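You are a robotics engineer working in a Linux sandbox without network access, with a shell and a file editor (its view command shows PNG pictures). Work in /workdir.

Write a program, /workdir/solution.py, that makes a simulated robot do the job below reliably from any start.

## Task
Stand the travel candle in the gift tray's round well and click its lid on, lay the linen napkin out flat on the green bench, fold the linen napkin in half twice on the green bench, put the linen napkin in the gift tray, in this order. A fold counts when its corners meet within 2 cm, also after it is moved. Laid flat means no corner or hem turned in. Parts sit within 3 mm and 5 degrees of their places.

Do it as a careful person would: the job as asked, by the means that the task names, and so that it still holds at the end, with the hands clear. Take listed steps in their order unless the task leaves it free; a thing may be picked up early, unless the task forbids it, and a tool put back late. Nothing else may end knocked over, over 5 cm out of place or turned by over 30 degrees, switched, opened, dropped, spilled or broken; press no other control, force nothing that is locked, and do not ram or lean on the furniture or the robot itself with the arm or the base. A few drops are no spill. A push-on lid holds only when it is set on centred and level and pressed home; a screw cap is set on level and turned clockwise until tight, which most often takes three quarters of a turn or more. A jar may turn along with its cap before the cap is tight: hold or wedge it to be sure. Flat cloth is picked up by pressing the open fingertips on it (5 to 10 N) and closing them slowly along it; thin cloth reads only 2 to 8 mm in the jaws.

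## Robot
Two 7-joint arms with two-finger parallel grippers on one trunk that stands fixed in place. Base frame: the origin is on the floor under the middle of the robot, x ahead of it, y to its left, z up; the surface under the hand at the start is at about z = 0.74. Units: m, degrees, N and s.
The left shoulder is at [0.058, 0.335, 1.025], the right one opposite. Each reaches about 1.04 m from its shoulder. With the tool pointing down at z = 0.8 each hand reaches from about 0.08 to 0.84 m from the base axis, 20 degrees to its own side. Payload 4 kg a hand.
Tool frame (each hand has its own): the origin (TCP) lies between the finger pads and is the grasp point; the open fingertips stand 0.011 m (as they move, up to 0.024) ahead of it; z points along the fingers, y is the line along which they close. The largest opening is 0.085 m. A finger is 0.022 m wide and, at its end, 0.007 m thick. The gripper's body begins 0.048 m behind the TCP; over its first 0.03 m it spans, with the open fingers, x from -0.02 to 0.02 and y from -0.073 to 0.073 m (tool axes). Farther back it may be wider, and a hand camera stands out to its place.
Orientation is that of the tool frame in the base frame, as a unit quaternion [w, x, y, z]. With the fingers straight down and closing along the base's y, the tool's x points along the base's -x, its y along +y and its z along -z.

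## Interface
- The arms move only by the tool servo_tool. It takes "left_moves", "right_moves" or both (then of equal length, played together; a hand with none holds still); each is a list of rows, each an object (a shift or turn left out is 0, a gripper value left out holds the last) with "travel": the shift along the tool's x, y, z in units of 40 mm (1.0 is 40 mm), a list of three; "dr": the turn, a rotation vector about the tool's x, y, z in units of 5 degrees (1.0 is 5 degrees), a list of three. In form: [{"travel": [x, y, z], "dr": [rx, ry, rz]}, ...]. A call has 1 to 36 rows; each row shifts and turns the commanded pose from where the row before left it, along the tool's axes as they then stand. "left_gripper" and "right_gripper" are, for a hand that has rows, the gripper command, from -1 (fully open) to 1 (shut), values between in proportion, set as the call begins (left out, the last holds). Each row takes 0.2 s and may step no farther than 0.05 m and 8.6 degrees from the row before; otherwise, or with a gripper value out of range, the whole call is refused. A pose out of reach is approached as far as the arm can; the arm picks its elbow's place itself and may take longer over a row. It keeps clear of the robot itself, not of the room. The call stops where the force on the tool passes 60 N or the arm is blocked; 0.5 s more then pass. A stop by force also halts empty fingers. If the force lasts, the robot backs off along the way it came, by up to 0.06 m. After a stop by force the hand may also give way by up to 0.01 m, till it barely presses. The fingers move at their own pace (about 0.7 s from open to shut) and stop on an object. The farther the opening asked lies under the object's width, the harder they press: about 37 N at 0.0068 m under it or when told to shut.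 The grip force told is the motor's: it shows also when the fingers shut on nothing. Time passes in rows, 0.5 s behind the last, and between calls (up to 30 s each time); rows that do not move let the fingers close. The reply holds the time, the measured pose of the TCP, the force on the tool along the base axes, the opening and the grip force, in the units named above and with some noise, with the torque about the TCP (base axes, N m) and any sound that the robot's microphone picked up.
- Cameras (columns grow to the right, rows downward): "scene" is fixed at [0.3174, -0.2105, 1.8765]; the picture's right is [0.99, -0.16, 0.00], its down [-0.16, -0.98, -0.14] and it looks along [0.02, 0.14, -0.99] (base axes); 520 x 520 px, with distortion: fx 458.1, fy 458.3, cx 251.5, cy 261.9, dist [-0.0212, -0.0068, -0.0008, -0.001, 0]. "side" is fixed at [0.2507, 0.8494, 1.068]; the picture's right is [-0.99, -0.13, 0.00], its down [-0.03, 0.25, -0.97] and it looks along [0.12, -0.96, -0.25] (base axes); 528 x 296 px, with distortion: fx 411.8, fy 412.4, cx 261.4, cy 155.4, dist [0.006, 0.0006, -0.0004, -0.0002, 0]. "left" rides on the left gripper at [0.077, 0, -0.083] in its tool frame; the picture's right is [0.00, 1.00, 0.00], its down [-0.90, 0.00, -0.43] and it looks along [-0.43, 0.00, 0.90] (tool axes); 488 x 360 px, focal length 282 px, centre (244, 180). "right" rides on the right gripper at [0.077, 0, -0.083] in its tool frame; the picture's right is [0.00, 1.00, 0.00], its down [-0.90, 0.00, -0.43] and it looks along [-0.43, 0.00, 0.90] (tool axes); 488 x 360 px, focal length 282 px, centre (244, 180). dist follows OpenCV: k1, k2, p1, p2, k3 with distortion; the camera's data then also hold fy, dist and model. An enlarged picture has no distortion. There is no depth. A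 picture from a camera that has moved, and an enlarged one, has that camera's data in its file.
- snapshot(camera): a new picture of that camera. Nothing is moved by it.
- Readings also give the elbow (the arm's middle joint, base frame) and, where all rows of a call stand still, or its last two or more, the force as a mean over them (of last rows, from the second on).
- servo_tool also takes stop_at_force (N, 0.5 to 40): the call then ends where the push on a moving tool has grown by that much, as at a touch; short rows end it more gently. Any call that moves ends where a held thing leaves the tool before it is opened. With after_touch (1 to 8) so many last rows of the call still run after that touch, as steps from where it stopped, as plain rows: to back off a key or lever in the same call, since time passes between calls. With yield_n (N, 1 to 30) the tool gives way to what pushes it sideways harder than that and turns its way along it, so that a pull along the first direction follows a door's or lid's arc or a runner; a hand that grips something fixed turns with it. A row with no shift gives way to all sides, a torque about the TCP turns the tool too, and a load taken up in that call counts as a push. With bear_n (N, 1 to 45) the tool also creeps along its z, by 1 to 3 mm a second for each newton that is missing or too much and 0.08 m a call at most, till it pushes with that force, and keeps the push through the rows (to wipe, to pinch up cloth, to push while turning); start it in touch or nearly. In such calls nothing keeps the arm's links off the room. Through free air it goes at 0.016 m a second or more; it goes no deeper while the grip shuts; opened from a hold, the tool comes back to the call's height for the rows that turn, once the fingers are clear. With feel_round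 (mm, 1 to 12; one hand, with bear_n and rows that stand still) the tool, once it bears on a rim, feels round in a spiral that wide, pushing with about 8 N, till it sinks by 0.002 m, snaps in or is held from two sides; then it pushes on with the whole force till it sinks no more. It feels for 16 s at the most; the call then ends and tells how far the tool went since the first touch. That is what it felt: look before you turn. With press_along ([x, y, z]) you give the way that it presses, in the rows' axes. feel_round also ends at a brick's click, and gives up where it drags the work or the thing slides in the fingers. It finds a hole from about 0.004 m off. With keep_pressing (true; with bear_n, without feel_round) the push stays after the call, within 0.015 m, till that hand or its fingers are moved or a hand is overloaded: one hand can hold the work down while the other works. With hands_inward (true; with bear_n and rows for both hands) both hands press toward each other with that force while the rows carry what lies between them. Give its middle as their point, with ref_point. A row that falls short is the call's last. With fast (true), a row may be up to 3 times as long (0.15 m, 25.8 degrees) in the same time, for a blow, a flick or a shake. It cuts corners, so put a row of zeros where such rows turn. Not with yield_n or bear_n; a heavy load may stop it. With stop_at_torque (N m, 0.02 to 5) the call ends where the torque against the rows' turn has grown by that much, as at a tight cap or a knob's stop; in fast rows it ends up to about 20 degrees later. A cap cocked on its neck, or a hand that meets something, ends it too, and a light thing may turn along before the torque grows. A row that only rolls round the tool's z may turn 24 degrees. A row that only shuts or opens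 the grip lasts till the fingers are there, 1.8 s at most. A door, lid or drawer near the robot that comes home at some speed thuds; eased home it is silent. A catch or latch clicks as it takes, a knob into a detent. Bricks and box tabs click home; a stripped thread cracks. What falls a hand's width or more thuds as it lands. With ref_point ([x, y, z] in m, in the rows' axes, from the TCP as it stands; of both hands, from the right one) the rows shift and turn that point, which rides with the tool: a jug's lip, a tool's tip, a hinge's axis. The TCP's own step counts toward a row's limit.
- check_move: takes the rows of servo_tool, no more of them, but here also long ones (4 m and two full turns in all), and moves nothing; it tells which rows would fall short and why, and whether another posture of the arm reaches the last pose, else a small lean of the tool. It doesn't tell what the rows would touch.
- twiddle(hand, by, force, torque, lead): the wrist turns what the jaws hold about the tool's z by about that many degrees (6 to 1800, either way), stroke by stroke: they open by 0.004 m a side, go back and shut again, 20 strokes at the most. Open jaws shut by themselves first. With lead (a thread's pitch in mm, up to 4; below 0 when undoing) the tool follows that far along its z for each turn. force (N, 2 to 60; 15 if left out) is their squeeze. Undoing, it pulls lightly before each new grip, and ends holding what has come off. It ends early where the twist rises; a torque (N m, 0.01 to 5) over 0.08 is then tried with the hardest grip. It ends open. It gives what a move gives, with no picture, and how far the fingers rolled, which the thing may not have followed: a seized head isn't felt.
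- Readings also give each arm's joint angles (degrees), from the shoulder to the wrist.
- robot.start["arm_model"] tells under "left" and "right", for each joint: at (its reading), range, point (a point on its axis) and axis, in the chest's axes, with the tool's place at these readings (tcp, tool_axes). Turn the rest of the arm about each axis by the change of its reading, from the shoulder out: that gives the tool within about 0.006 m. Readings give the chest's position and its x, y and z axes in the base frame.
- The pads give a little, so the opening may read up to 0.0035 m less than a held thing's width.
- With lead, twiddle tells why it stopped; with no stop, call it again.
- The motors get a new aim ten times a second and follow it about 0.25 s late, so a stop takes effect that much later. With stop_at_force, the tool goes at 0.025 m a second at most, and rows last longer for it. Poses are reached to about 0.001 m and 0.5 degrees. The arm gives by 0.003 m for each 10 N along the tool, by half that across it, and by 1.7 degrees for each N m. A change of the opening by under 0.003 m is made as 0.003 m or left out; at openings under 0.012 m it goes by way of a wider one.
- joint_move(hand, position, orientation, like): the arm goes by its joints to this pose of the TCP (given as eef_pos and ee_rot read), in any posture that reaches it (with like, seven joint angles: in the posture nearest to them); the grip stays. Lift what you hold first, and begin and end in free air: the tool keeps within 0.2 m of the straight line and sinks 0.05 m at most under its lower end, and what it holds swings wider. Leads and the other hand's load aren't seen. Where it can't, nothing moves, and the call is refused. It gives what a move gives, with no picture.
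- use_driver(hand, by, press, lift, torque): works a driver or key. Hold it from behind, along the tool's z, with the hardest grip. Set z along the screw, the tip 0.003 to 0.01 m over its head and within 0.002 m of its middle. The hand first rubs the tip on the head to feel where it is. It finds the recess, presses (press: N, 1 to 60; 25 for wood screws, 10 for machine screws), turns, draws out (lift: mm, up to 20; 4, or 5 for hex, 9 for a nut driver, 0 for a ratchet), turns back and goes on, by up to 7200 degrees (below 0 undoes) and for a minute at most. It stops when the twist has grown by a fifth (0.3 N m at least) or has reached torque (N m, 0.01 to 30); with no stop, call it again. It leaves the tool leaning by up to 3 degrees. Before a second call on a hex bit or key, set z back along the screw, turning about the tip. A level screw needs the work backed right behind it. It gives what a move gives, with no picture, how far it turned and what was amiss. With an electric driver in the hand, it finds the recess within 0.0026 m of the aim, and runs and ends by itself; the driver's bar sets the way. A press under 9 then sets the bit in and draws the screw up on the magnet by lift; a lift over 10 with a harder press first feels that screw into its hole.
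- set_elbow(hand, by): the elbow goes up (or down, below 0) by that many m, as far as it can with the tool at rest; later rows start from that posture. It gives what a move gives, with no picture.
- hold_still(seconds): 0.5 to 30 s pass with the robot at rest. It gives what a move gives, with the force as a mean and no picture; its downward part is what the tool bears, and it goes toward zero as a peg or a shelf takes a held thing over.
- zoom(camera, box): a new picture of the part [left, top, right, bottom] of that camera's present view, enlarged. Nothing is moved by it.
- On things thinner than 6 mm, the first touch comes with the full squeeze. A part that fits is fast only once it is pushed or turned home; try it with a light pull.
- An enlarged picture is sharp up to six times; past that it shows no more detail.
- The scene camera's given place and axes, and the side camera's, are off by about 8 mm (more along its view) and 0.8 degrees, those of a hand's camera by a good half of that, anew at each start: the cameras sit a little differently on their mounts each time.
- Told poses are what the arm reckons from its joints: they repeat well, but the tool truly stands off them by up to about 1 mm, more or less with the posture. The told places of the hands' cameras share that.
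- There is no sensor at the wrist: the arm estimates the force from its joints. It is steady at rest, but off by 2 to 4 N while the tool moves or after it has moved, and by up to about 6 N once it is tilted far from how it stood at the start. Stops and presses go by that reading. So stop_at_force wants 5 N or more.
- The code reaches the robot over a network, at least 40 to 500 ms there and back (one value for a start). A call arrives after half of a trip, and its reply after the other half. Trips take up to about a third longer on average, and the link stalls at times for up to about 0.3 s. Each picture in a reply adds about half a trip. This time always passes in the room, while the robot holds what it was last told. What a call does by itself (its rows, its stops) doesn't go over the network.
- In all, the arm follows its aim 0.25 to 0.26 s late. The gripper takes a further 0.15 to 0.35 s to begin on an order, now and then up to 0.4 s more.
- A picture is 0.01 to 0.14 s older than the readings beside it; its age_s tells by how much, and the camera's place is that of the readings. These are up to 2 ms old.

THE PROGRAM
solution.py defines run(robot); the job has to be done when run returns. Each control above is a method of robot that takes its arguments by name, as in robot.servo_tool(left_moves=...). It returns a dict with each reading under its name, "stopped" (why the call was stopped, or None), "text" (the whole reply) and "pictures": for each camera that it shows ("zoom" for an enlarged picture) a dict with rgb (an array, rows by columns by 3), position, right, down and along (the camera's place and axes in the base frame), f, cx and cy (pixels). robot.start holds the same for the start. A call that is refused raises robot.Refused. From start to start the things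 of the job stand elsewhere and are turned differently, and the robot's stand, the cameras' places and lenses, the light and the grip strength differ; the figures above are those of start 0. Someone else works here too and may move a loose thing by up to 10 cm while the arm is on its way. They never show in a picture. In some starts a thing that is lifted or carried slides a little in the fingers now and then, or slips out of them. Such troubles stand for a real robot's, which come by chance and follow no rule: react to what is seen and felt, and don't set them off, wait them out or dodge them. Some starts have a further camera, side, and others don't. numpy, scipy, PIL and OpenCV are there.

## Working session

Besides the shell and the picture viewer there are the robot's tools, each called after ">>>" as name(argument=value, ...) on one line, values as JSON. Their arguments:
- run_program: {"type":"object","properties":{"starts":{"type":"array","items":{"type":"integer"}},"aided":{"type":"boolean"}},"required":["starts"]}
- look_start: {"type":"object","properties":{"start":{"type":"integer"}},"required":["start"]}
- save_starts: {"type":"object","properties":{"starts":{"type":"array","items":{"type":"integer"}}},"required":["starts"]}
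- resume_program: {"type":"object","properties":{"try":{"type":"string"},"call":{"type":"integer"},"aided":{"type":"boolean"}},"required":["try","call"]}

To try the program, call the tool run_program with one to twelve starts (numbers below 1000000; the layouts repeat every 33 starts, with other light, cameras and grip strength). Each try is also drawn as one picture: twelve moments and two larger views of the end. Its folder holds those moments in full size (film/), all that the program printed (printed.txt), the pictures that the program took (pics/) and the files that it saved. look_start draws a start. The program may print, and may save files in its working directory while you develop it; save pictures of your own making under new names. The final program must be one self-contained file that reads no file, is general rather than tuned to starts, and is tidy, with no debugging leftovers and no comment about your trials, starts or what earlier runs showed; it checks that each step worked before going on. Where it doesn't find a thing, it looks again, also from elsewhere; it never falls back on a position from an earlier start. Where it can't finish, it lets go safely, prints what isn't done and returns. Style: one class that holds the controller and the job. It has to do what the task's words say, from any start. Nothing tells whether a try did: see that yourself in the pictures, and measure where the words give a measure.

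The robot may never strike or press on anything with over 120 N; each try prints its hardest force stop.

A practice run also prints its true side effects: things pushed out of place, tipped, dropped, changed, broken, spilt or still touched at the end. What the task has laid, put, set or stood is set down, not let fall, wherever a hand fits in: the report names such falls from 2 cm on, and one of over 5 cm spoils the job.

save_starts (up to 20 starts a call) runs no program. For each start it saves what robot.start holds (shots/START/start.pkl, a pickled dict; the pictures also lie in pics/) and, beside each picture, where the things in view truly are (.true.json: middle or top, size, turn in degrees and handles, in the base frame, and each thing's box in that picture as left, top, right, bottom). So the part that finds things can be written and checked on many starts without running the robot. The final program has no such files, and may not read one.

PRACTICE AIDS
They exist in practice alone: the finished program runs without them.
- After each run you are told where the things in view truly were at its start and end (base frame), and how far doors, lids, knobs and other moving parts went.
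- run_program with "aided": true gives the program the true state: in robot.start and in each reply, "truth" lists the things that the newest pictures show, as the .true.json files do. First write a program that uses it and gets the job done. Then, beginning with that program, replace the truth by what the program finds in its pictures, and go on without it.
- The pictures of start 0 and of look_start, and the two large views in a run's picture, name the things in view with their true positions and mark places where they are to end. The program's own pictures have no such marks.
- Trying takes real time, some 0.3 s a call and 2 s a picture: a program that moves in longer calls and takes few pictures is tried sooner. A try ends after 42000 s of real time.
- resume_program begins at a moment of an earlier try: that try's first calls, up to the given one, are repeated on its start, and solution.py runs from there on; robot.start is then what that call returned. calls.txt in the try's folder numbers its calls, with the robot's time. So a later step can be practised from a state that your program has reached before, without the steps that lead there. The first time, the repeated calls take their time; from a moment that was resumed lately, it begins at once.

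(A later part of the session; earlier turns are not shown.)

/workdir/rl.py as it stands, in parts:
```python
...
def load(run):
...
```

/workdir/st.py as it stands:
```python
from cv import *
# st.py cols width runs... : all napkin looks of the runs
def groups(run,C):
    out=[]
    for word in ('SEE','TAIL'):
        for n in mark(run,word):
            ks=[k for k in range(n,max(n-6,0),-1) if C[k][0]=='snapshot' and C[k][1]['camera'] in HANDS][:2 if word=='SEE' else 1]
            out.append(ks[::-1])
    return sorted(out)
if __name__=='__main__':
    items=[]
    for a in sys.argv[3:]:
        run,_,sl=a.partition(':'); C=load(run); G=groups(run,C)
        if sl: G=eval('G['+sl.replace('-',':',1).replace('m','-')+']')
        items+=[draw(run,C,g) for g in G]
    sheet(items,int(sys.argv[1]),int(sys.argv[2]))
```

```bash
cd /workdir && python an31.py 026 tent lifted hanging pass0A pass0B pass0C pass0D | awk '/hanging/{c++; if(c>1) next} /FOLD2|STATE \[17[0-9], 3/{c=0} {print}' | cut -c1-150; python - <<'E'
import json,glob
f=sorted(glob.glob('/workdir/shots/2/pics/*.true.json'))
print(f)
for o in json.load(open(f[0])) if f else []:
    print(o if isinstance(o,str) else {k:v for k,v in o.items() if k in('name','centre','size','top')})
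E
```

```text
825 312 t 656 STATE [175, 343] h11 a0.056 0.5 top12 [7, 6]
825 326 tent     gap 305 x    2    3   -4   -1  y  147  152 -146 -152  z  1  0  0  2 
    W lifted 2.6 3.3
825 333 lifted   gap 239 x    8   13  -10  -11  y  106  122 -113 -115  z  0  1  0  3 
825 337 hanging  len  125  151  121  120  y   -3    7  -26  -27  x  -13  -19  -16   -6
825 339 pass0C   gap  45 x   -1  -24   13   13  y    5   14  -10  -11  z  0  0  1  0 
825 364 STATE    gap  43 x    1  -24   12   12  y    2   14   -9   -7  z  0  0  1  0 [177, 189] h22 a0.030 0.27 top23

825 509 t 1092 STATE [174, 339] h6 a0.057 0.53 top10 [7, 2]
825 523 tent     gap 305 x   -2    1    0    0  y  148  154 -150 -151  z  0  0  0  2 
    W lifted 3.3 4.0
825 530 lifted   gap 217 x   -1    0    2   -1  y  105  110 -107 -107  z  0  0  0  1 
825 534 hanging  len   39  129  119  115  y   47  -39  -46  -48  x  -24  -19  -13   -8
825 536 pass0D   gap   9 x   -1   -6    4    3  y    1    0    0   -1  z  3  1  1  0 
825 561 STATE    gap  13 x    6   -7    2   -1  y    1   -4    1    3  z  4  0  0  0 [172, 173] h11 a0.028 0.25 top18

826 251 t 543 STATE [173, 338] h10 a0.056 0.5 top14 [5, 4]
826 265 tent     gap 307 x   -3   -0    3    1  y  151  155 -153 -153  z  0  0  0  0 
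    W lifted 2.3 3.2
826 272 lifted   gap 231 x   -0    5   -0   -4  y  104  118 -113 -110  z  0  0  0  0 
826 276 hanging  len  116  139  132  123  y  -26  -22  -28  -34  x  -15  -10    3    6
826 278 pass0D   gap  22 x    8  -12    3    3  y   -7    3    1    2  z  2  0  1  0 
826 303 STATE    gap  20 x    5  -13    2    7  y   -3    2    2   -1  z  2  0  0  0 [170, 177] h12 a0.028 0.26 top33

827 187 t 378 STATE [171, 339] h7 a0.056 0.5 top6 [2, 5]
827 199 tent     gap 297 x    1    1   -1   -1  y  149  144 -148 -146  z  0  0  0  1 
    W lifted 3.1 3.1
827 206 lifted   gap 201 x   -9   -5    8    7  y  100   97 -100  -97  z  0  0  0  0 
827 210 hanging  len   21   21   21   49  y   -4   -4  -10  -11  x  -74  -61  -42   -0
827 212 pass0B   gap  45 x  -19  -15   13   20  y  -11   -9   10   11  z  0  0  0  0 
827 237 STATE    gap  24 x   -7   -5    5    6  y   -2   11  -10    2  z  0  0  6  0 [171, 174] h14 a0.028 0.25 top19

827 422 t 897 STATE [172, 339] h9 a0.056 0.51 top9 [3, 4]
827 436 tent     gap 309 x    1    1    2   -3  y  154  154 -154 -155  z  4  0  0  0 
    W lifted 2.4 3.1
827 445 lifted   gap 224 x   -4    3    3   -2  y  107  112 -112 -108  z  4  0  0  0 
827 449 hanging  len   21   20   21   79  y   -7   74   15   39  x  -45   -8  -28   -1
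827 451 pass0C   gap  76 x  -11  -17    5   22  y  -17   48  -15  -17  z 12  0  4  0 
827 476 STATE    gap  48 x  -28   -5   13   19  y   -4   10    8  -13  z  1  0  4  7 [163, 177] h16 a0.026 0.25 top37

828 223 t 483 STATE [173, 339] h9 a0.056 0.5 top9 [11, 4]
828 235 tent     gap 300 x    1    2   -2   -1  y  148  148 -152 -143  z  2  0  0  8 
    W lifted 2.4 3.2
828 242 lifted   gap 195 x   -4   -2    1    4  y   96   96 -100  -92  z  1  0  0  7 
828 246 hanging  len  106  123  118   94  y  -30  -15  -27  -35  x  -34  -10  -16   -6
828 248 pass0A   gap  18 x   -2   -5   -4   11  y   -7   -4    5    6  z  4  0  0 -1 
828 273 STATE    gap  25 x    1   -2   -2    4  y  -10   -8    5   14  z  5  0  1  0 [172, 181] h21 a0.029 0.26 top18

828 396 t 857 STATE [171, 338] h8 a0.056 0.5 top8 [4, 4]
828 410 tent     gap 318 x   -1    3   -1   -2  y  156  159 -159 -157  z  0  0  0  1 
    W lifted 2.4 2.7
828 417 lifted   gap 259 x    3   10   -4   -8  y  114  131 -128 -116  z  1  0  0  0 
828 421 hanging  len  119  171  163  122  y    5   75   54   13  x  -31  -37   29   -5
828 423 pass0B   gap  92 x   21  -28  -25   31  y  -43   35   11   -2  z  0  0  1 17 
828 448 STATE    gap 173 x   14  -29  -18   33  y  -46   98    9  -62  z  0  9  1  0 [183, 203] h37 a0.030 0.28 top28

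830 168 t 392 STATE [173, 339] h9 a0.055 0.52 top11 [4, 5]
830 180 tent     gap 305 x   -3    3    1   -1  y  150  152 -150 -153  z  1  0  0  1 
    W lifted 3.2 2.7
830 187 lifted   gap 206 x   -4    1    3   -1  y   99  104 -102 -101  z  1  0  0  1 
830 191 hanging  len  114  123  125  122  y    8   -6  -17  -17  x  -40  -35   -4    8
830 193 pass0A   gap  15 x    0   -1    3   -2  y   -5   -5    0   10  z  1  0  0  0 
830 218 STATE    gap   9 x    3    1   -1   -3  y   -3   -1    2    3  z  3  1  0  0 [172, 174] h13 a0.027 0.25 top13

830 457 t 1080 STATE [174, 339] h8 a0.056 0.5 top17 [3, 7]
830 469 tent     gap 300 x    0    2    0   -3  y  150  150 -151 -149  z  1  0  0  6 
    W lifted 3.2 4.0
830 476 lifted   gap 220 x   -7   -4    7    5  y  108  109 -111 -107  z  0  0  0  7 
830 480 hanging  len  126  130  136  135  y  -20  -19  -14   -4  x  -11   -4   -1   17
830 482 pass0B   gap  14 x    1    0   -1   -1  y   -5   -6    2    8  z  2  1  0  0 
830 507 STATE    gap  13 x    2    1   -1   -1  y   -5   -5    1    8  z  1  0  0  0 [171, 175] h17 a0.028 0.26 top22

832 270 t 577 STATE [170, 336] h7 a0.055 0.49 top12 [5, 7]
832 282 tent     gap 302 x    2   -1   -1   -1  y  149  150 -152 -147  z  8  1  0  1 
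    W lifted 2.4 3.2
832 289 lifted   gap 230 x  -14  -10   13   10  y  110  112 -118 -104  z  0  0  0  1 
832 293 hanging  len  115  120  153  124  y  -36  -33  -15  -17  x  -25  -21    4    4
832 295 pass0D   gap  34 x    6    5  -15    4  y  -13   -9   14    8  z  7  2  3  2 
832 320 STATE    gap  34 x    5    6  -15    4  y  -12   -9   15    8  z  7  2  2  2 [181, 183] h23 a0.029 0.27 top21

837 221 t 459 STATE [173, 338] h8 a0.055 0.51 top10 [5, 1]
837 233 tent     gap 295 x   -3    1    0    1  y  144  148 -145 -147  z  5  5  6  7 
    W lifted 2.3 2.9
837 240 lifted   gap 198 x   -2    0    2    0  y   96  100  -98  -97  z  5  4  0  0 
837 244 hanging  len   31   31   57   86  y   -5  -23   -9  -53  x  -84  -12   10   12
837 246 pass0A   gap  16 x    1   -1   -7    6  y   -3   -4    8   -2  z  7  6  0  0 
837 271 STATE    gap  22 x   -1   -6   -4   11  y    0    5    1   -7  z  7  8  0  0 [170, 172] h11 a0.027 0.25 top32

838 220 t 493 STATE [172, 339] h8 a0.056 0.51 top9 [5, 3]
838 232 tent     gap 294 x    3    3   -0   -5  y  148  145 -146 -146  z  2  1  0  0 
    W lifted 2.3 3.6
838 239 lifted   gap 203 x   -3    0    4   -2  y  101  101 -102 -100  z  1  0  0  0 
838 243 hanging  len   30   21  117  111  y   18   -7  -32  -31  x  -61  -31   -9    4
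838 245 pass0A   gap  13 x   -1   -3   -2    6  y   -6   -5    5    5  z  2  1  0  0 
838 270 STATE    gap  14 x   -1   -4   -2    6  y   -7   -3    5    5  z  2  1  0  0 [171, 177] h14 a0.028 0.25 top19

841 274 t 608 STATE [175, 340] h11 a0.056 0.51 top9 [4, 8]
841 288 tent     gap 309 x    3    2    1   -5  y  155  151 -154 -151  z  0  0  0  5 
841 306 STATE    gap  63 x   13  -22  -19   29  y  -12   -9   31  -10  z  0  0  4  0 [171, 186] h31 a0.028 0.26 top41

846 205 t 463 STATE [171, 338] h5 a0.056 0.5 top8 [7, 8]
846 219 tent     gap 304 x   -4    2    0    1  y  150  149 -146 -154  z  7  1  0  0 
    W lifted 2.9 3.6
846 226 lifted   gap 201 x   -6    1    5    1  y   98  100  -97 -101  z  6  0  0  0 
846 230 hanging  len  119  125  132  128  y  -30  -21  -16  -22  x  -16  -10    4    6
846 232 pass0C   gap  16 x    4    2   -2   -3  y   -7   -2    6    4  z  7  3  1  0 
846 257 STATE    gap  16 x    3    1   -2   -3  y   -8   -2    5    5  z  7  3  1  0 [171, 180] h18 a0.028 0.26 top16

851 232 t 495 STATE [174, 339] h8 a0.056 0.49 top7 [2, 2]
851 244 tent     gap 296 x    2    4   -2   -3  y  148  147 -148 -148  z  1  0  0  2 
    W lifted 2.8 3.1
851 251 lifted   gap 206 x    3    6   -2   -6  y  100  102 -104 -100  z  0  0  0  0 
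851 255 hanging  len  112  120  123  113  y  -43  -48  -46  -46  x  -12  -10   -0    1
851 257 pass0D   gap  19 x   -1   -4   -6   12  y   -1   -1    4   -2  z  1  0  0  0 
851 282 STATE    gap  15 x   -1   -3   -6    8  y    1   -2    3   -2  z  2  0  0  0 [169, 173] h10 a0.028 0.26 top18

853 236 t 517 STATE [175, 339] h10 a0.056 0.5 top7 [8, 6]
853 248 tent     gap 319 x   -8   -4    6    6  y  154  160 -154 -160  z  0  0  0  1 
    W lifted 2.0 3.3
853 255 lifted   gap 240 x   -3   -1    4   -1  y  114  122 -117 -118  z  0  0  0  0 
853 259 hanging  len  130  143  141  133  y  -22  -26  -26  -31  x  -23  -18   -1    0
853 261 pass0D   gap  19 x    2   -6   -4    9  y    3    2    3   -9  z  4  2  1  0 
853 286 STATE    gap  42 x   -3  -12   -8   22  y    8    8    2  -17  z  2  1  0  2 [177, 183] h23 a0.029 0.26 top25
['/workdir/shots/2/pics/000_left.true.json', '/workdir/shots/2/pics/000_right.true.json', '/workdir/shots/2/pics/000_scene.true.json', '/workdir/shots/2/pics/000_side.true.json']
time_s
things
```

```bash
cd /workdir && python - <<'E'
import json,glob
for s in (2,4,12,31,0):
  for f in sorted(glob.glob(f'/workdir/shots/{s}/pics/*scene.true.json')):
    for o in json.load(open(f))['things']:
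        print(s,{k:v for k,v in o.items() if k in('name','centre','size','top','turn','middle')})
E
grep -h -E "^    (W |FOLD2|MARK (pinched|lifted))" runs/026_*/log.txt | tr '\n' ' ' | sed 's/FOLD2/\nFOLD2/g' | tr -s ' ' | cut -c1-150; ls shots/2/pics
```

```text
2 {'name': 'travel candle', 'centre': [0.353, 0.21, 0.76], 'size': [0.049, 0.049, 0.04]}
2 {'name': 'travel candle lid', 'centre': [0.355, 0.299, 0.746], 'size': [0.054, 0.054, 0.012]}
2 {'name': 'linen napkin', 'centre': [0.499, 0.081, 0.761]}
2 {'name': 'green bench', 'top': [0.544, -0.15, 0.74], 'size': [1.42, 0.68]}
2 {'name': 'gift tray', 'top': [0.432, -0.485, 0.745], 'size': [0.21, 0.216]}
2 {'name': 'gift tray', 'centre': [0.399, -0.485, 0.752], 'size': [0.222, 0.294, 0.024]}
4 {'name': 'travel candle', 'centre': [0.446, 0.29, 0.76], 'size': [0.049, 0.049, 0.04]}
4 {'name': 'travel candle lid', 'centre': [0.265, 0.137, 0.746], 'size': [0.054, 0.054, 0.012]}
4 {'name': 'linen napkin', 'centre': [0.51, 0.181, 0.761]}
4 {'name': 'green bench', 'top': [0.544, -0.1, 0.74], 'size': [1.42, 0.68]}
4 {'name': 'gift tray', 'top': [0.432, -0.435, 0.745], 'size': [0.21, 0.216]}
12 {'name': 'travel candle', 'centre': [0.268, 0.21, 0.76], 'size': [0.049, 0.049, 0.04]}
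12 {'name': 'travel candle lid', 'centre': [0.429, 0.365, 0.746], 'size': [0.054, 0.054, 0.012]}
12 {'name': 'linen napkin', 'centre': [0.504, 0.223, 0.762]}
12 {'name': 'green bench', 'top': [0.544, -0.05, 0.74], 'size': [1.42, 0.68]}
12 {'name': 'gift tray', 'top': [0.432, -0.385, 0.745], 'size': [0.21, 0.216]}
12 {'name': 'gift tray', 'centre': [0.399, -0.385, 0.752], 'size': [0.222, 0.294, 0.024]}
12 {'name': 'short pink pillar candle', 'centre': [0.802, 0.517, 0.775], 'size': [0.048, 0.048, 0.07]}
31 {'name': 'travel candle', 'centre': [0.329, 0.199, 0.76], 'size': [0.049, 0.049, 0.04]}
31 {'name': 'travel candle lid', 'centre': [0.352, 0.021, 0.746], 'size': [0.054, 0.054, 0.012]}
31 {'name': 'linen napkin', 'centre': [0.508, 0.269, 0.76]}
31 {'name': 'green bench', 'top': [0.544, -0.05, 0.74], 'size': [1.42, 0.68]}
31 {'name': 'gift tray', 'top': [0.432, -0.385, 0.745], 'size': [0.21, 0.216]}
31 {'name': 'gift tray', 'centre': [0.399, -0.385, 0.752], 'size': [0.222, 0.294, 0.024]}
0 {'name': 'travel candle', 'centre': [0.363, 0.326, 0.76], 'size': [0.049, 0.049, 0.04]}
0 {'name': 'travel candle lid', 'centre': [0.359, 0.156, 0.746], 'size': [0.054, 0.054, 0.012]}
0 {'name': 'linen napkin', 'centre': [0.574, 0.155, 0.767]}
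0 {'name': 'green bench', 'top': [0.594, -0.1, 0.74], 'size': [1.42, 0.68]}
0 {'name': 'gift tray', 'top': [0.482, -0.435, 0.745], 'size': [0.21, 0.216]}
 W 2.0/15 8.3/17 W 11.9/17 2.0/12 W 2.0/8 11.9/17 W 2.0/22 2.0/19 W 2.0/11 2.3/9 W 2.0/13 2.0/12 W lifted 2.0 2.0 
FOLD2 W 2.6/17 MARK pinched W 3.3/22 W lifted 2.6 3.3 MARK lifted W 2.3/13 W 6.3/12 2.0/21 W 2.0/12 2.0/14 W 2.0/20 2.0/19 W 2.0/22 2.0/22 W lifted 2.
FOLD2 W 2.6/14 MARK pinched W 4.0/19 W lifted 3.3 4.0 MARK lifted W 5.6/16 W scoop True W 2.0/36 3.2/9 W 6.7/16 2.0/32 W 2.0/36 2.0/36 W 3.2/11 7.5/20
FOLD2 W 2.3/34 MARK pinched W 2.9/28 W lifted 2.3 3.2 MARK lifted W 3.2/36 W scoop True W 2.3/27 W 2.9/25 2.0/15 W 1.7/36 2.9/25 W 1.7/35 2.0/36 W 1.7
FOLD2 W 4.4/8 MARK pinched W 3.1/28 W lifted 3.1 3.1 MARK lifted W 3.7/25 W scoop True W 1.7/28 W 11.9/18 2.0/28 W 2.0/29 2.0/14 W 2.0/17 2.0/23 W 2.0
FOLD2 W 2.4/28 MARK pinched W 3.1/22 W lifted 2.4 3.1 MARK lifted W 6.8/10 W scoop True W 2.0/28 2.0/28 W 3.6/28 2.7/27 W 2.4/28 7.7/9 W 2.0/28 2.0/28
FOLD2 W 2.4/27 MARK pinched W 3.2/28 W lifted 2.4 3.2 MARK lifted W 3.6/28 W scoop True W 2.4/27 W 3.6/20 2.4/12 W 2.0/14 2.0/14 W 2.0/28 2.0/28 W lif
FOLD2 W 2.4/28 MARK pinched W 2.4/23 W lifted 2.4 2.7 MARK lifted W 2.0/27 W 2.0/39 3.2/14 W 1.6/39 2.0/38 W 2.0/39 2.0/39 W lifted 2.0 2.0 
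FOLD2 W 4.4/8 MARK pinched W 2.7/39 W lifted 3.2 2.7 MARK lifted W 2.7/39 W scoop True W 2.0/39 W 2.0/39 2.0/39 W 2.0/39 1.6/39 W 2.0/38 2.0/39 W lift
FOLD2 W 3.2/14 MARK pinched W 4.4/9 W lifted 3.2 4.0 MARK lifted W 2.7/38 W scoop True W 0.0/26 1.6/29 W 4.0/30 3.6/31 W 2.0/30 2.4/13 W 2.0/21 2.0/24
FOLD2 W 2.4/30 MARK pinched W 3.2/28 W lifted 2.4 3.2 MARK lifted W 2.0/30 W scoop False W 3.2/14 W 2.8/14 2.0/31 W 0.0/25 2.0/31 W 3.6/31 2.4/31 W 2.
FOLD2 W 2.3/38 MARK pinched W 2.9/38 W lifted 2.3 2.9 MARK lifted W 2.9/37 W scoop True W 2.0/38 W 3.2/38 2.3/38 W 2.0/38 2.9/38 W 2.0/38 0.0/30 W 2.0
FOLD2 W 2.6/26 MARK pinched W 3.6/19 W lifted 2.3 3.6 MARK lifted W 3.6/22 W scoop True W 2.0/30 2.5/17 W 2.0/31 2.0/31 W 2.0/31 0.8/31 W 2.0/31 8.7/1
FOLD2 W 2.5/31 MARK pinched W 2.0/23 W 2.5/15 3.1/20 W 2.0/31 7.6/11 W 2.8/15 2.0/17 W 6.7/24 2.0/31 W 3.1/31 2.0/17 W 3.9/11 2.0/22 W 2.3/5 2.0/22 W 
FOLD2 W 2.9/19 MARK pinched W 3.6/21 W lifted 2.9 3.6 MARK lifted W 3.2/22 W scoop True W 2.0/22 W 1.6/22 2.3/22 W 2.0/14 2.0/16 W 2.0/22 2.0/17 W 2.0
FOLD2 W 2.8/11 MARK pinched W 3.1/27 W lifted 2.8 3.1 MARK lifted W 5.9/8 W scoop True W 1.9/41 W 1.9/41 1.9/40 W 1.9/41 1.9/41 W lifted 1.9 1.9 W 1.9
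FOLD2 W 7.3/8 MARK pinched W 3.3/22 W lifted 2.0 3.3 MARK lifted W 4.4/8 W scoop True W 2.0/22 W 11.7/17 11.7/17 W 2.0/22 2.0/21 W 2.4/22 2.0/22 W 2.0
000_left.json
000_left.png
000_left.true.json
000_right.json
000_right.png
000_right.true.json
000_scene.json
000_scene.png
000_scene.true.json
000_side.json
000_side.png
000_side.true.json
```

View /workdir/shots/2/pics/000_scene.png

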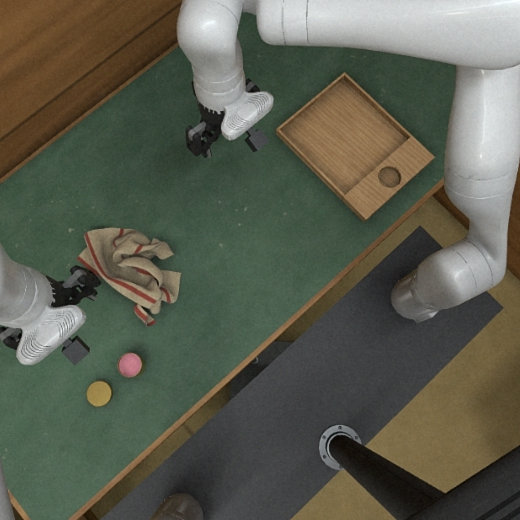

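```bash
cd /workdir && python an31.py 025 | cut -c1-130 | head -150; python an33.py 026 2>&1 | head -30; python an33.py 025 2>&1 | head -30
```

```text
958 349 t 759 STATE [173, 340] h8 a0.056 0.5 top13 [14, 4]
958 379 STATE    gap 258 x   15  -68  -34   88  y -122   73  131  -83  z  0  4  0  0 [177, 296] h75 a0.035 0.32 top42

958 667 t 1549 STATE [174, 339] h12 a0.056 0.5 top11 [0, 4]
958 695 STATE    gap 213 x   18  -39  -22   42  y  -72  108   53  -88  z  0  0  0  5 [169, 279] h60 a0.038 0.35 top30

960 192 t 485 STATE [172, 341] h8 a0.056 0.5 top10 [13, 9]
960 222 STATE    gap 117 x   22  -41  -20   39  y  -62   37   43  -17  z  0  0  6 -1 [207, 207] h52 a0.032 0.3 top36

960 568 t 1548 STATE [173, 339] h8 a0.056 0.51 top12 [5, 2]
    W lifted 3.2 3.2
960 589 lifted   gap 212 x   17   23  -18  -20  y   92  108  -99 -100  z  3  0  0  1 
960 592 hanging  len  111  142  114  113  y   -7   -2  -18  -27  x  -29  -16  -23   -3
960 594 z35      gap  77 x   -8  -29   16   21  y   21   30  -23  -29  z  3  0  6  0 
960 596 z16      gap  75 x   -8  -28   16   20  y   21   30  -24  -28  z  3  0  6  0 
960 603 STATE    gap  76 x   -7  -27   14   18  y   23   32  -25  -30  z  3  0  7  0 [187, 213] h40 a0.031 0.29 top22

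962 191 t 380 STATE [173, 340] h11 a0.055 0.5 top12 [6, 5]
    W lifted 2.0 3.6
962 207 lifted   gap 229 x    9   17  -10  -15  y  102  117 -109 -110  z  0  0  0  1 
962 210 hanging  len  116  158  110  109  y  -12    3  -22  -27  x  -15  -14   35   38
962 212 z35      gap  83 x   -9  -36   21   25  y    9   32  -18  -24  z  0 -9  0  0 
962 214 z16      gap  81 x   -8  -38   23   23  y    9   32  -18  -23  z  0  0  1  0 
962 216 z8       gap  81 x   -9  -37   23   22  y    9   33  -18  -23  z  0  0  1  0 
962 223 STATE    gap  82 x   -5  -36   20   20  y   14   34  -22  -27  z  0  0  1  0 [191, 198] h50 a0.031 0.29 top29

962 343 t 723 STATE [174, 339] h10 a0.056 0.51 top9 [8, 3]
    W lifted 2.8 3.6
962 362 lifted   gap 237 x    6    7   -5   -8  y  113  119 -118 -115  z  6  0  0  0 
962 365 hanging  len  119  140  141  129  y   13  -19  -24  -28  x  -63  -31   -4    4
962 367 z35      gap  24 x   -3   -8   -2   14  y    5    2    1   -8  z  9  1  1  0 
962 369 z16      gap  23 x   -2   -8   -2   13  y    6    2    0   -8  z  9  0  0  1 
962 376 STATE    gap  23 x   -3   -8   -2   13  y    6    2    0   -8  z  8  1  1  1 [174, 179] h14 a0.029 0.27 top21
962 388 scooped  gap  25 x   -5   -8   -2   15  y    6    2   -0   -7  z  8  0  0  0 
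962 390 raised   gap  25 x   -5   -9   -2   15  y    6    1    0   -7  z  7  1  1  0 
962 392 drawn    gap  23 x   -2   -7   -3   13  y    7    3   -1   -8  z  7  2  2  1 
962 401 STATE    gap  23 x   -2   -7   -3   13  y    7    3   -1   -8  z  7  2  2  1 [173, 178] h15 a0.029 0.26 top20
962 417 scooped  gap  22 x    0   -8   -4   11  y    7    3   -2   -9  z  9  2  2  1 
962 420 drawn    gap  16 x    8    1   -3   -6  y   -1    5    2   -7  z 13  8  8  7 
962 427 TRAY     gap  18 x    8    1   -3   -7  y   -1    6    3   -8  z 14  8  8  7 [170, 175] h10 a0.028 0.26 top24

962 759 t 1690 STATE [174, 342] h9 a0.056 0.51 top12 [7, 10]
    W lifted 2.4 3.2
962 778 lifted   gap 200 x    1    3    0   -5  y   94  102  -97  -98  z  0  0  0  3 
962 781 hanging  len  110  117  123  104  y   -5  -30  -22  -48  x  -23  -19   -1    9
962 783 z35      gap  29 x   -2   -8   -8   17  y    5   -2    6   -8  z  2  0  0  0 
962 785 z16      gap  28 x   -1   -7   -7   15  y    4   -0    7  -10  z  2  0  0  0 
962 787 z8       gap  27 x   -0   -7   -7   15  y    4    0    6  -10  z  2  0  0  0 
962 794 STATE    gap  27 x   -1   -7   -7   15  y    3    0    6   -9  z  2  0  0  0 [171, 173] h13 a0.028 0.25 top21
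962 808 scooped  gap  27 x   -1   -7   -7   16  y    2    0    6   -8  z  2  0  0  0 
962 810 raised   gap  26 x   -1   -7   -7   15  y    2    0    6   -8  z  2  0  0  0 
962 812 drawn    gap  25 x   -1   -6   -7   14  y    2    0    6   -8  z  2  0  0  0 
962 821 STATE    gap  25 x   -0   -6   -7   14  y    2    0    6   -8  z  2  0  0  0 [171, 175] h12 a0.028 0.26 top18
962 837 scooped  gap  25 x   -1   -6   -7   14  y    2    0    6   -8  z  2  0  0  0 
962 840 drawn    gap  13 x    0   -1    5   -5  y   -4    3    5   -4  z  8  5  5  5 
962 847 TRAY     gap  12 x    0   -1    5   -5  y   -3    2    4   -3  z  7  5  5  5 [170, 171] h8 a0.028 0.26 top21

964 559 t 1339 STATE [175, 341] h7 a0.056 0.51 top11 [5, 7]
964 589 STATE    gap 174 x    8  -61  -21   73  y  -84   69   58  -42  z  3  7  0 18 [183, 220] h49 a0.031 0.29 top41

964 779 t 1861 STATE [173, 337] h10 a0.055 0.5 top16 [15, 1]
    W lifted 2.5 3.1
964 798 lifted   gap 213 x  -14   -8   11   11  y  104  105 -107 -103  z  5  0  0  1 
964 801 hanging  len   94  118  137  127  y  -32  -20  -17  -20  x  -33    2    2   14
964 803 z35      gap  39 x   10    8  -16   -3  y  -12  -10   16    8  z 10  0  1  1 
964 805 z16      gap  42 x   12    5  -15   -2  y  -12  -12   16    7  z 17  0  2  3 
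964 812 STATE    gap  41 x   12    5  -14   -2  y  -12  -12   16    7  z 18  0  2  2 [174, 187] h23 a0.029 0.27 top24
964 824 scooped  gap  39 x   10    4  -14   -2  y  -11  -12   16    8  z 17  0  3  3 
964 826 raised   gap  39 x    9    5  -13   -2  y  -13  -11   18    8  z 10  0  2  2 
964 828 drawn    gap  41 x   11    5  -14   -2  y  -13  -12   17    7  z 16  0  3  3 
964 837 STATE    gap  41 x   11    4  -14   -3  y  -12  -12   17    7  z 18  0  3  3 [177, 188] h23 a0.029 0.27 top26

965 240 t 564 STATE [171, 335] h7 a0.055 0.51 top9 [1, 2]
    W lifted 3.2 3.2
965 259 lifted   gap 206 x   -4   -4    5    3  y  100  104 -102 -102  z  1  0  0  0 
965 262 hanging  len  109  114  119  108  y  -27  -45  -40  -49  x  -19  -34  -18  -18
965 264 z35      gap  17 x    1   -5   -6   10  y    1   -1    4   -5  z  2  1  0  0 
965 266 z16      gap  17 x    1   -5   -5   10  y    1   -1    4   -5  z  2  1  0  0 
965 273 STATE    gap  17 x    0   -5   -5   10  y    1   -1    4   -5  z  4  2  0  0 [172, 172] h12 a0.028 0.26 top17
965 287 scooped  gap  17 x    0   -5   -5   10  y    1   -1    4   -5  z  4  3  0  0 
965 289 raised   gap  18 x    1   -6   -6   11  y    1   -1    4   -5  z  3  1  0  0 
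965 291 drawn    gap  17 x    1   -5   -5   10  y    1    0    4   -5  z  2  1  0  0 
965 300 STATE    gap  17 x    1   -5   -5   10  y    1   -1    4   -5  z  3  1  0  0 [170, 172] h10 a0.028 0.26 top17
965 316 scooped  gap  17 x    0   -5   -5   10  y    1    0    4   -5  z  3  2  0  0 
965 319 drawn    gap   8 x    2   -2    2   -3  y   -1    2    3   -4  z  9  8  5  5 
965 326 TRAY     gap   8 x    2   -2    2   -3  y    0    1    2   -4  z  9  8  5  5 [169, 171] h14 a0.027 0.25 top20

965 448 t 1073 STATE [171, 337] h7 a0.055 0.51 top6 [5, 5]
    W lifted 3.5 3.2
965 467 lifted   gap 206 x    2    4   -4   -2  y   98  103 -103  -99  z  0  0  0  1 
965 470 hanging  len  100  113  118  106  y  -39  -43  -38  -41  x  -43  -45  -32  -25
965 472 z35      gap  18 x    1   -6   -7   11  y   -1   -1    2    0  z  2  0  0  0 
965 474 z16      gap  18 x    1   -6   -7   12  y   -2   -1    2    1  z  2  0  0  0 
965 476 z8       gap  19 x    1   -6   -7   12  y   -2   -1    2    1  z  1  0  0  0 
965 483 STATE    gap  19 x    0   -6   -7   12  y   -1   -1    1    1  z  2  0  0  0 [166, 173] h8 a0.028 0.26 top17
965 495 scooped  gap  19 x   -1   -5   -6   13  y   -1   -2    2    1  z  2  0  0  0 
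965 497 raised   gap  18 x   -1   -5   -6   12  y   -0   -1    1    1  z  2  0  0  0 
965 499 drawn    gap  19 x   -1   -6   -7   13  y    0   -1    1    0  z  2  0  0  0 
965 508 STATE    gap  18 x   -1   -5   -6   12  y    0   -1    1    0  z  2  0  0  0 [167, 172] h9 a0.028 0.26 top17
965 526 scooped  gap  19 x   -2   -5   -6   13  y   -0   -1    2   -0  z  2  0  0  0 
965 529 drawn    gap   9 x    0   -2    0    1  y    1    2    4   -6  z  8  7  6  5 
965 536 TRAY     gap   8 x    0   -2    0    1  y    0    2    3   -5  z  8  7  6  5 [169, 173] h28 a0.027 0.26 top22

965 711 t 1728 STATE [171, 337] h7 a0.056 0.52 top8 [4, 6]
    W lifted 3.2 3.2
965 730 lifted   gap 214 x   -3   -2    4    2  y  104  108 -104 -106  z  3  0  0  1 
965 733 hanging  len  120  126  122  120  y  -31  -44  -43  -44  x  -16  -10   -9    1
965 735 z35      gap  12 x    5   -6   -4    5  y    0    1    2   -3  z  9  4  3  0 
965 737 z16      gap  13 x    3   -5   -3    6  y   -1    2    3   -4  z  8  4  3  0 
965 744 STATE    gap  12 x    3   -5   -3    6  y    1    1    2   -3  z  8  4  3  0 [170, 172] h12 a0.028 0.26 top17
965 756 scooped  gap  13 x    1   -5   -3    7  y    1    1    2   -4  z  8  4  3  0 
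965 758 raised   gap  13 x    1   -5   -3    7  y    1    1    2   -4  z  8  4  3  0 
965 760 drawn    gap  12 x    1   -4   -3    6  y    1    2    2   -4  z  8  4  3  0 
965 769 STATE    gap  13 x    1   -4   -3    7  y    1    2    2   -4  z  8  4  3  0 [169, 172] h10 a0.028 0.27 top15
965 785 scooped  gap  13 x    1   -5   -3    6  y    1    1    2   -4  z  8  4  3  0 
965 788 drawn    gap   8 x    1    0    2   -3  y    0    1    1   -3  z 11  9  8  5 
965 795 TRAY     gap   8 x    1    0    1   -3  y   -0    2    2   -3  z 11  9  8  5 [169, 170] h5 a0.028 0.27 top19

967 253 t 568 STATE [173, 342] h9 a0.057 0.51 top8 [5, 7]
    W lifted 2.8 3.1
967 270 lifted   gap 202 x   -1   -1    1    1  y  100  100 -102  -99  z  7  0  0  1 
967 273 hanging  len   99  115  116  102  y  -16  -35  -43  -32  x  -58  -12   10   41
967 275 z35      gap  19 x   -2   -5   -7   12  y    2    2   -0   -3  z  7  2  1  0 
967 277 z16      gap  18 x   -1   -4   -6   12  y    2    1    0   -4  z  9  2  1  0 
967 284 STATE    gap  20 x   -1   -5   -7   12  y    2    1    0   -4  z  8  3  2  0 [173, 174] h11 a0.028 0.26 top19
967 296 scooped  gap  19 x   -1   -4   -6   12  y    2    1    0   -4  z  9  3  2  0 
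967 298 raised   gap  20 x   -2   -5   -7   13  y    2    2    1   -4  z  8  2  2  0 
967 300 drawn    gap  19 x   -1   -4   -6   12  y    2    2    0   -5  z  9  3  2  0 
967 309 STATE    gap  19 x   -1   -4   -6   12  y    2    2    1   -4  z  8  3  2  0 [173, 173] h11 a0.028 0.25 top16
967 327 scooped  gap  19 x   -1   -4   -6   12  y    2    1    0   -4  z  8  3  2  0 
967 330 drawn    gap   8 x    2    1   -0   -1  y   -3    1    3   -1  z 12  8  7  5 
967 337 TRAY     gap   9 x    2    1   -0   -1  y   -3    1    4   -1  z 12  8  7  5 [171, 171] h11 a0.027 0.27 top19

967 481 t 1099 STATE [173, 343] h8 a0.057 0.51 top22 [26, 8]
    W lifted 2.8 3.6
967 500 lifted   gap 205 x   -5    0   -1    5  y  100   97 -105  -92  z  1  0  0 22 
967 503 hanging  len  113  122  122  107  y  -51  -44  -52  -42  x  -16  -11   -3   19
967 505 z35      gap  18 x   -5   -4   -2   10  y    1    6   -3   -5  z  2  0  1  0 
967 507 z16      gap  17 x   -5   -4   -2   10  y    2    6   -2   -5  z  2  0  1  0 
967 509 z8       gap  16 x   -4   -4   -2    9  y    1    6   -2   -4  z  3  0  0  0 
967 516 STATE    gap  17 x   -5   -4   -2   10  y    3    6   -2   -5  z  3  0  1  0 [172, 178] h13 a0.029 0.26 top16
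967 528 scooped  gap  18 x   -4   -4   -2   10  y    2    6   -3   -6  z  2  0  0  0 
967 530 raised   gap  18 x   -5   -4   -2   10  y    2    6   -3   -6  z  2  0  0  0 
967 532 drawn    gap  18 x   -4   -3   -2   10  y    3    7   -3   -7  z  2  0  0  0 
967 541 STATE    gap  18 x   -4   -3   -2    9  y    3    7   -3   -7  z  2  0  0  0 [170, 178] h12 a0.029 0.26 top17
967 557 scooped  gap  18 x   -4   -3   -2    9  y    3    7   -3   -6  z  3  0  0  0 
967 560 drawn    gap  13 x    3    6   -3   -6  y    3    1    1   -4  z  8  6  5  5 
967 567 TRAY     gap  12 x    3    5   -4   -6  y    3    1    1   -4  z  8  6  5  5 [171, 175] h9 a0.028 0.26 top20

825 x0.57 y0.02 W 2.6/17   | lean  -12   -0 edges  138/ 5.8  159/ 1.3 y -0 F[-1  2  8] | lean  -12   -0 edges  138/ 4.9  159/ 0.4 y -2 F[0 1 9]
825 x0.58 y0.02 W 2.6/14   | lean  -12   -0 edges  142/ 5.5  164/ 1.1 y -1 F[0 1 8] | lean  -11   -0 edges  142/ 4.7  164/ 0.3 y -3 F[ 1 -1  8]
826 x0.64 y0.02 W 2.3/34   | lean   -8   -0 edges  136/ 4.2  158/ 1.1 y  2 F[-3  1  8] | lean   -8   -0 edges  137/ 3.5  159/ 0.5 y  1 F[-1  1  9]
827 x0.58 y0.02 W 4.4/8    | lean  -12   -0 edges  138/ 5.7  159/ 1.2 y -1 F[1 1 7] | lean  -11    0 edges  138/ 4.8  160/ 0.5 y -2 F[ 2 -2  8]
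827 x0.57 y0.02 W 2.4/28   | lean  -12    0 edges  136/ 5.6  158/ 1.0 y -2 F[-2  0  8] | lean  -12    0 edges  137/ 4.7  159/ 0.3 y -3 F[ 1 -1  8]
828 x0.57 y0.02 W 2.4/27   | lean  -12   -0 edges  137/ 5.5  159/ 1.0 y -4 F[ 3 -1  8] | lean  -11   -0 edges  138/ 4.5  159/ 0.1 y -4 F[4 0 6]
828 x0.58 y0.02 W 2.4/28   | lean  -12    0 edges  139/ 5.1  161/ 0.7 y  1 F[ 0 -2  8] | lean  -12   -0 edges  139/ 4.4  161/-0.1 y  0 F[0 1 8]
830 x0.57 y0.02 W 4.4/8    | lean  -11   -0 edges  137/ 5.8  158/ 1.4 y -1 F[-2  0  8] | lean  -12   -1 edges  136/ 5.1  158/ 0.6 y -3 F[ 2 -1  8]
830 x0.57 y0.02 W 3.2/14   | lean  -12    0 edges  138/ 6.1  159/ 1.6 y -1 F[-1  1  9] | lean  -12   -0 edges  137/ 5.1  159/ 0.6 y -2 F[ 0 -1  9]
832 x0.59 y0.05 W 2.4/30   | lean  -12    0 edges  136/ 6.1  157/ 1.6 y -2 F[1 0 8] | lean  -11   -0 edges  136/ 4.7  158/ 0.4 y -2 F[2 0 7]
837 x0.57 y0.02 W 2.3/38   | lean  -11   -0 edges  137/ 5.4  158/ 1.1 y  2 F[2 1 7] | lean  -11   -0 edges  136/ 4.7  158/ 0.4 y  2 F[1 0 8]
838 x0.57 y0.02 W 2.6/26   | lean  -11    0 edges  138/ 5.5  160/ 1.2 y -2 F[2 4 8] | lean  -11    0 edges  139/ 4.4  161/ 0.1 y -1 F[1 4 8]
841 x0.59 y0.02 W 2.5/31   | lean  -12   -0 edges  134/ 5.6  155/ 1.1 y  0 F[-1 -1  8] | lean  -11   -0 edges  134/ 4.9  155/ 0.5 y -1 F[-2  0  9]
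846 x0.58 y0.02 W 2.9/19   | lean  -12   -0 edges  141/ 5.0  163/ 0.5 y  1 F[-3  0  9] | lean  -11   -0 edges  143/ 4.2  164/-0.1 y  1 F[-1  1  8]
851 x0.57 y0.15 W 2.8/11   | lean  -12    0 edges  135/ 5.7  156/ 1.3 y  0 F[1 0 8] | lean  -11   -0 edges  136/ 4.4  157/ 0.1 y  1 F[3 0 8]
853 x0.64 y0.02 W 7.3/8    | lean   -9    0 edges  136/ 4.4  158/ 1.1 y  2 F[0 0 8] | lean   -8    0 edges  138/ 3.9  159/ 0.7 y  3 F[2 1 7]
958 x0.63 y0.02 W 1.9/16   | lean  -10    0 edges  128/ 5.0  150/ 1.3 y -4 F[0 1 8] | lean  -10    0 edges  128/ 4.3  150/ 0.7 y -4 F[-1  1  8]
958 x0.63 y0.02 W 1.9/25   | lean  -10   -0 edges  128/ 4.7  149/ 1.1 y  1 F[-3  1  8] | lean   -9   -0 edges  128/ 4.3  150/ 0.7 y -0 F[-2 -1  9]
960 x0.56 y0.02 W 3.2/21   | lean  -12   -0 edges  128/ 5.9  149/ 1.5 y -1 F[0 1 7] | lean  -11   -0 edges  128/ 5.2  149/ 0.8 y -2 F[0 2 8]
960 x0.57 y0.02 W 3.2/21   | lean  -11   -0 edges  128/ 5.7  150/ 1.4 y  1 F[-1  2  8] | lean  -11    0 edges  128/ 5.4  150/ 1.1 y  2 F[ 0  3 10]
962 x0.56 y0.02 W 2.0/38   | lean  -12   -0 edges  122/ 6.0  144/ 1.5 y -0 F[-2  1  9] | lean  -11   -1 edges  123/ 5.1  144/ 0.7 y -1 F[-2  0  9]
962 x0.56 y0.02 W 2.8/35   | lean  -12   -0 edges  129/ 6.0  151/ 1.5 y  1 F[-2  0  8] | lean  -12   -0 edges  129/ 5.5  151/ 1.0 y  0 F[ 0 -2  9]
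962 x0.56 y0.02 W 2.4/38   | lean  -11    0 edges  128/ 5.8  150/ 1.5 y -1 F[-2  1  9] | lean  -11   -0 edges  128/ 5.1  150/ 0.9 y -2 F[-1  0  8]
964 x0.58 y0.05 W 1.5/31   | lean  -12   -0 edges  128/ 5.8  149/ 1.4 y  1 F[0 1 8] | lean  -11   -0 edges  128/ 5.1  149/ 0.8 y -0 F[0 0 9]
964 x0.58 y0.05 W 2.5/42   | lean  -11    0 edges  123/ 6.3  144/ 2.0 y -1 F[-3  0  8] | lean  -11    0 edges  123/ 5.4  144/ 1.0 y -1 F[-1  1  8]
965 x0.56 y0.02 W 3.2/16   | lean  -12   -0 edges  128/ 7.8  150/ 3.3 y -1 F[0 0 7] | lean  -12   -0 edges  128/ 7.0  149/ 2.6 y -2 F[1 1 8]
965 x0.56 y0.02 W 3.2/13   | lean  -12   -0 edges  130/ 7.9  152/ 3.5 y -2 F[1 0 8] | lean  -11   -0 edges  130/ 7.2  151/ 2.8 y -3 F[2 1 5]
965 x0.57 y0.02 W 3.2/20   | lean  -11   -0 edges  132/ 7.7  154/ 3.4 y -1 F[1 2 8] | lean  -11   -1 edges  132/ 6.8  153/ 2.4 y -3 F[ 0 -1  8]
967 x0.57 y0.02 W 2.8/27   | lean  -11   -0 edges  130/ 5.6  151/ 1.3 y -1 F[2 1 8] | lean  -12   -0 edges  130/ 5.3  152/ 0.8 y -1 F[1 2 8]
967 x0.57 y0.02 W 2.8/28   | lean  -11   -0 edges  127/ 5.5  148/ 1.2 y -5 F[0 1 8] | lean  -11   -0 edges  127/ 5.1  148/ 0.7 y -7 F[ 0 -1  9]
969 x0.56 y0.02 W 2.8/30   | lean  -12   -0 edges  127/ 4.6  149/ 0.1 y -1 F[1 1 8] | lean  -12   -0 edges  127/ 3.8  148/-0.6 y -2 F[1 0 9]
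969 x0.56 y0.02 W 3.2/25   | lean  -12    1 edges  118/ 4.0  139/-0.4 y -1 F[0 2 8] | lean  -12    0 edges  118/ 3.5  140/-0.9 y -1 F[ 1 -1  8]
969 x0.57 y0.02 W 2.8/24   | lean  -12   -0 edges  127/ 4.4  149/-0.1 y  0 F[2 1 7] | lean  -11   -0 edges  127/ 3.8  149/-0.5 y -0 F[0 0 7]
970 x0.56 y0.02 W 6.4/9    | lean  -12   -0 edges  127/ 4.5  148/-0.1 y -2 F[0 0 8] | lean  -12   -0 edges  127/ 3.8  149/-0.7 y -3 F[ 0 -1  8]
973 x0.58 y0.02 W 1.9/41   | lean  -12   -0 edges  126/ 5.5  147/ 1.0 y  0 F[-1  2  9] | lean  -12   -0 edges  126/ 5.2  148/ 0.7 y -1 F[-2  0  9]
973 x0.58 y0.02 W 3.3/19   | lean  -12    0 edges  126/ 5.8  148/ 1.3 y  0 F[-2  2  9] | lean  -12   -0 edges  127/ 5.1  148/ 0.7 y -0 F[0 0 8]
983 x0.56 y0.15 W 3.2/16   | lean  -12    0 edges  127/ 6.3  148/ 1.7 y  0 F[-2  0  9] | lean  -12    0 edges  127/ 5.9  149/ 1.5 y -0 F[-1  2  9]
983 x0.57 y0.15 W 5.2/8    | lean  -12   -0 edges  129/ 6.5  150/ 2.0 y  0 F[-2  2  9] | lean  -12    0 edges  130/ 5.9  151/ 1.5 y -1 F[0 0 8]
985 x0.63 y0.02 W 2.7/22   | lean  -10   -1 edges  127/ 5.3  148/ 1.4 y  1 F[0 1 7] | lean  -10   -1 edges  126/ 4.8  148/ 0.9 y -1 F[ 2 -1  8]
985 x0.63 y0.02 W 3.2/15   | lean  -10    0 edges  129/ 5.3  151/ 1.6 y -4 F[-1  1  8] | lean  -10   -0 edges  129/ 4.6  151/ 0.9 y -5 F[ 0 -1  9]
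988 x0.57 y0.02 W 3.6/11   | lean  -12   -0 edges  130/ 5.5  151/ 1.1 y -0 F[-2  1  9] | lean  -12   -0 edges  129/ 5.3  151/ 0.8 y -1 F[-2  0  8]
988 x0.56 y0.02 W 2.5/41   | lean  -12   -0 edges  129/ 5.7  150/ 1.1 y -1 F[0 1 9] | lean  -12   -0 edges  129/ 5.0  150/ 0.6 y -3 F[-1  1  8]
```

```bash
cd /workdir && python an31.py 025 lifted hanging | grep -E "W lifted|lifted|hanging" | cut -c1-110 | paste - - - | awk '{printf "%s W %s/%s | lifted y %s %s %s %s | len %s %s %s %s\n",$5,$3,$4,$16,$17,$18,$19,$29,$30,$31,$32}'; cat pk.py; cat an37.py | head -30
```

```text
960 W 3.2/3.2 | lifted y 92 108 -99 -100 | len 111 142 114 113
962 W 2.0/3.6 | lifted y 102 117 -109 -110 | len 116 158 110 109
962 W 2.8/3.6 | lifted y 113 119 -118 -115 | len 119 140 141 129
962 W 2.4/3.2 | lifted y 94 102 -97 -98 | len 110 117 123 104
964 W 2.5/3.1 | lifted y 104 105 -107 -103 | len 94 118 137 127
965 W 3.2/3.2 | lifted y 100 104 -102 -102 | len 109 114 119 108
965 W 3.5/3.2 | lifted y 98 103 -103 -99 | len 100 113 118 106
965 W 3.2/3.2 | lifted y 104 108 -104 -106 | len 120 126 122 120
967 W 2.8/3.1 | lifted y 100 100 -102 -99 | len 99 115 116 102
967 W 2.8/3.6 | lifted y 100 97 -105 -92 | len 113 122 122 107
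969 W 2.8/3.2 | lifted y 97 103 -98 -101 | len 94 108 107 102
969 W 3.2/3.2 | lifted y 91 103 -94 -99 | len 87 113 102 100
969 W 2.8/3.2 | lifted y 100 104 -103 -102 | len 101 118 121 113
973 W 3.3/3.0 | lifted y 100 103 -103 -101 | len 119 125 118 111
983 W 2.3/2.9 | lifted y 99 101 -102 -99 | len 99 121 118 115
983 W 2.3/2.9 | lifted y 94 102 -100 -97 | len 103 114 122 103
985 W 2.1/2.7 | lifted y 94 114 -111 -98 | len 99 132 133 105
985 W 3.6/3.2 | lifted y 101 101 -102 -101 | len 106 113 112 106
988 W 3.2/2.9 | lifted y 100 102 -102 -100 | len 111 115 113 115
988 W 2.5/2.9 | lifted y 96 91 -95 -93 | len 98 101 114 111
import sys
from cv import *
from st import groups
# pk.py cols w run:from:to  -- all hand snapshots between two call numbers
items=[]
for a in sys.argv[3:]:
    run,lo,hi=a.split(':')[:3]; C=load(run); G=groups(run,C); see={k for g in G for k in g}
    for k in range(int(lo),min(int(hi)+1,len(C))):
        if C[k][0]=='snapshot' and C[k][1]['camera'] in HANDS:
            if k in see:
                g=[g for g in G if g[0]==k]
                if g: t,im=draw(run,C,g[0],marks=lambda *a:''); items.append((t,cv2.copyMakeBorder(cv2.resize(im,(360,360)),0,0,64,64,0)))
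                continue
            h=C[k][1]['camera']; b=C[k][2]
            im=pic(C,k)['rgb']; im=np.clip(im*(230/np.percentile(im,99.5)),0,255).astype(np.uint8)
            items.append((f"{run.split('start')[1]}#{k} {h[0]}",im))
sheet(items,int(sys.argv[1]),int(sys.argv[2]))
import sys
from cv import *
def fn(before,after,points,th,wb,g0,hull):
    d=np.subtract(*(sample(v,v['warm']-wb*v['blue'],points) for v in (before,after)))
    change=np.abs(d)>th
    parts = blobs(shrink(grow(change & (sample(after, after['clear'], points) > 0.99), 2), 10))
    m=grow(parts[0], 12) & shrink(grow(change, 3), 3)
    if hull:
        m=cv2.fillConvexPoly(np.zeros(m.shape,np.uint8),cv2.convexHull(cv2.findNonZero(m.astype(np.uint8))),1)
    return trace(m,points)
for run,k,b,a,c,T,l in sum((pickle.load(open(f'tray{r}.pkl','rb')) for r in sys.argv[1:]),[]):
    pts=grid_around(T['top'],0.16,0.001,0.75); s=''
    for o in ((0.05,0,0,0),(0.05,0,0,1),(0.04,0,0,0),(0.035,0,0,0),(0.06,0.4,0,0),(0.05,0.3,0,0),(0.08,1,0,0)):
        o=fn(b,a,pts,*o); s+=' | %d %d h%2.0f'%(*np.round(sides(frame(o))*1e3),hollow(o)*1e3)
    print(run[-3:],'g%2.0f'%(max(length(p-q) for p in c for q in c)*1e3),s)
```

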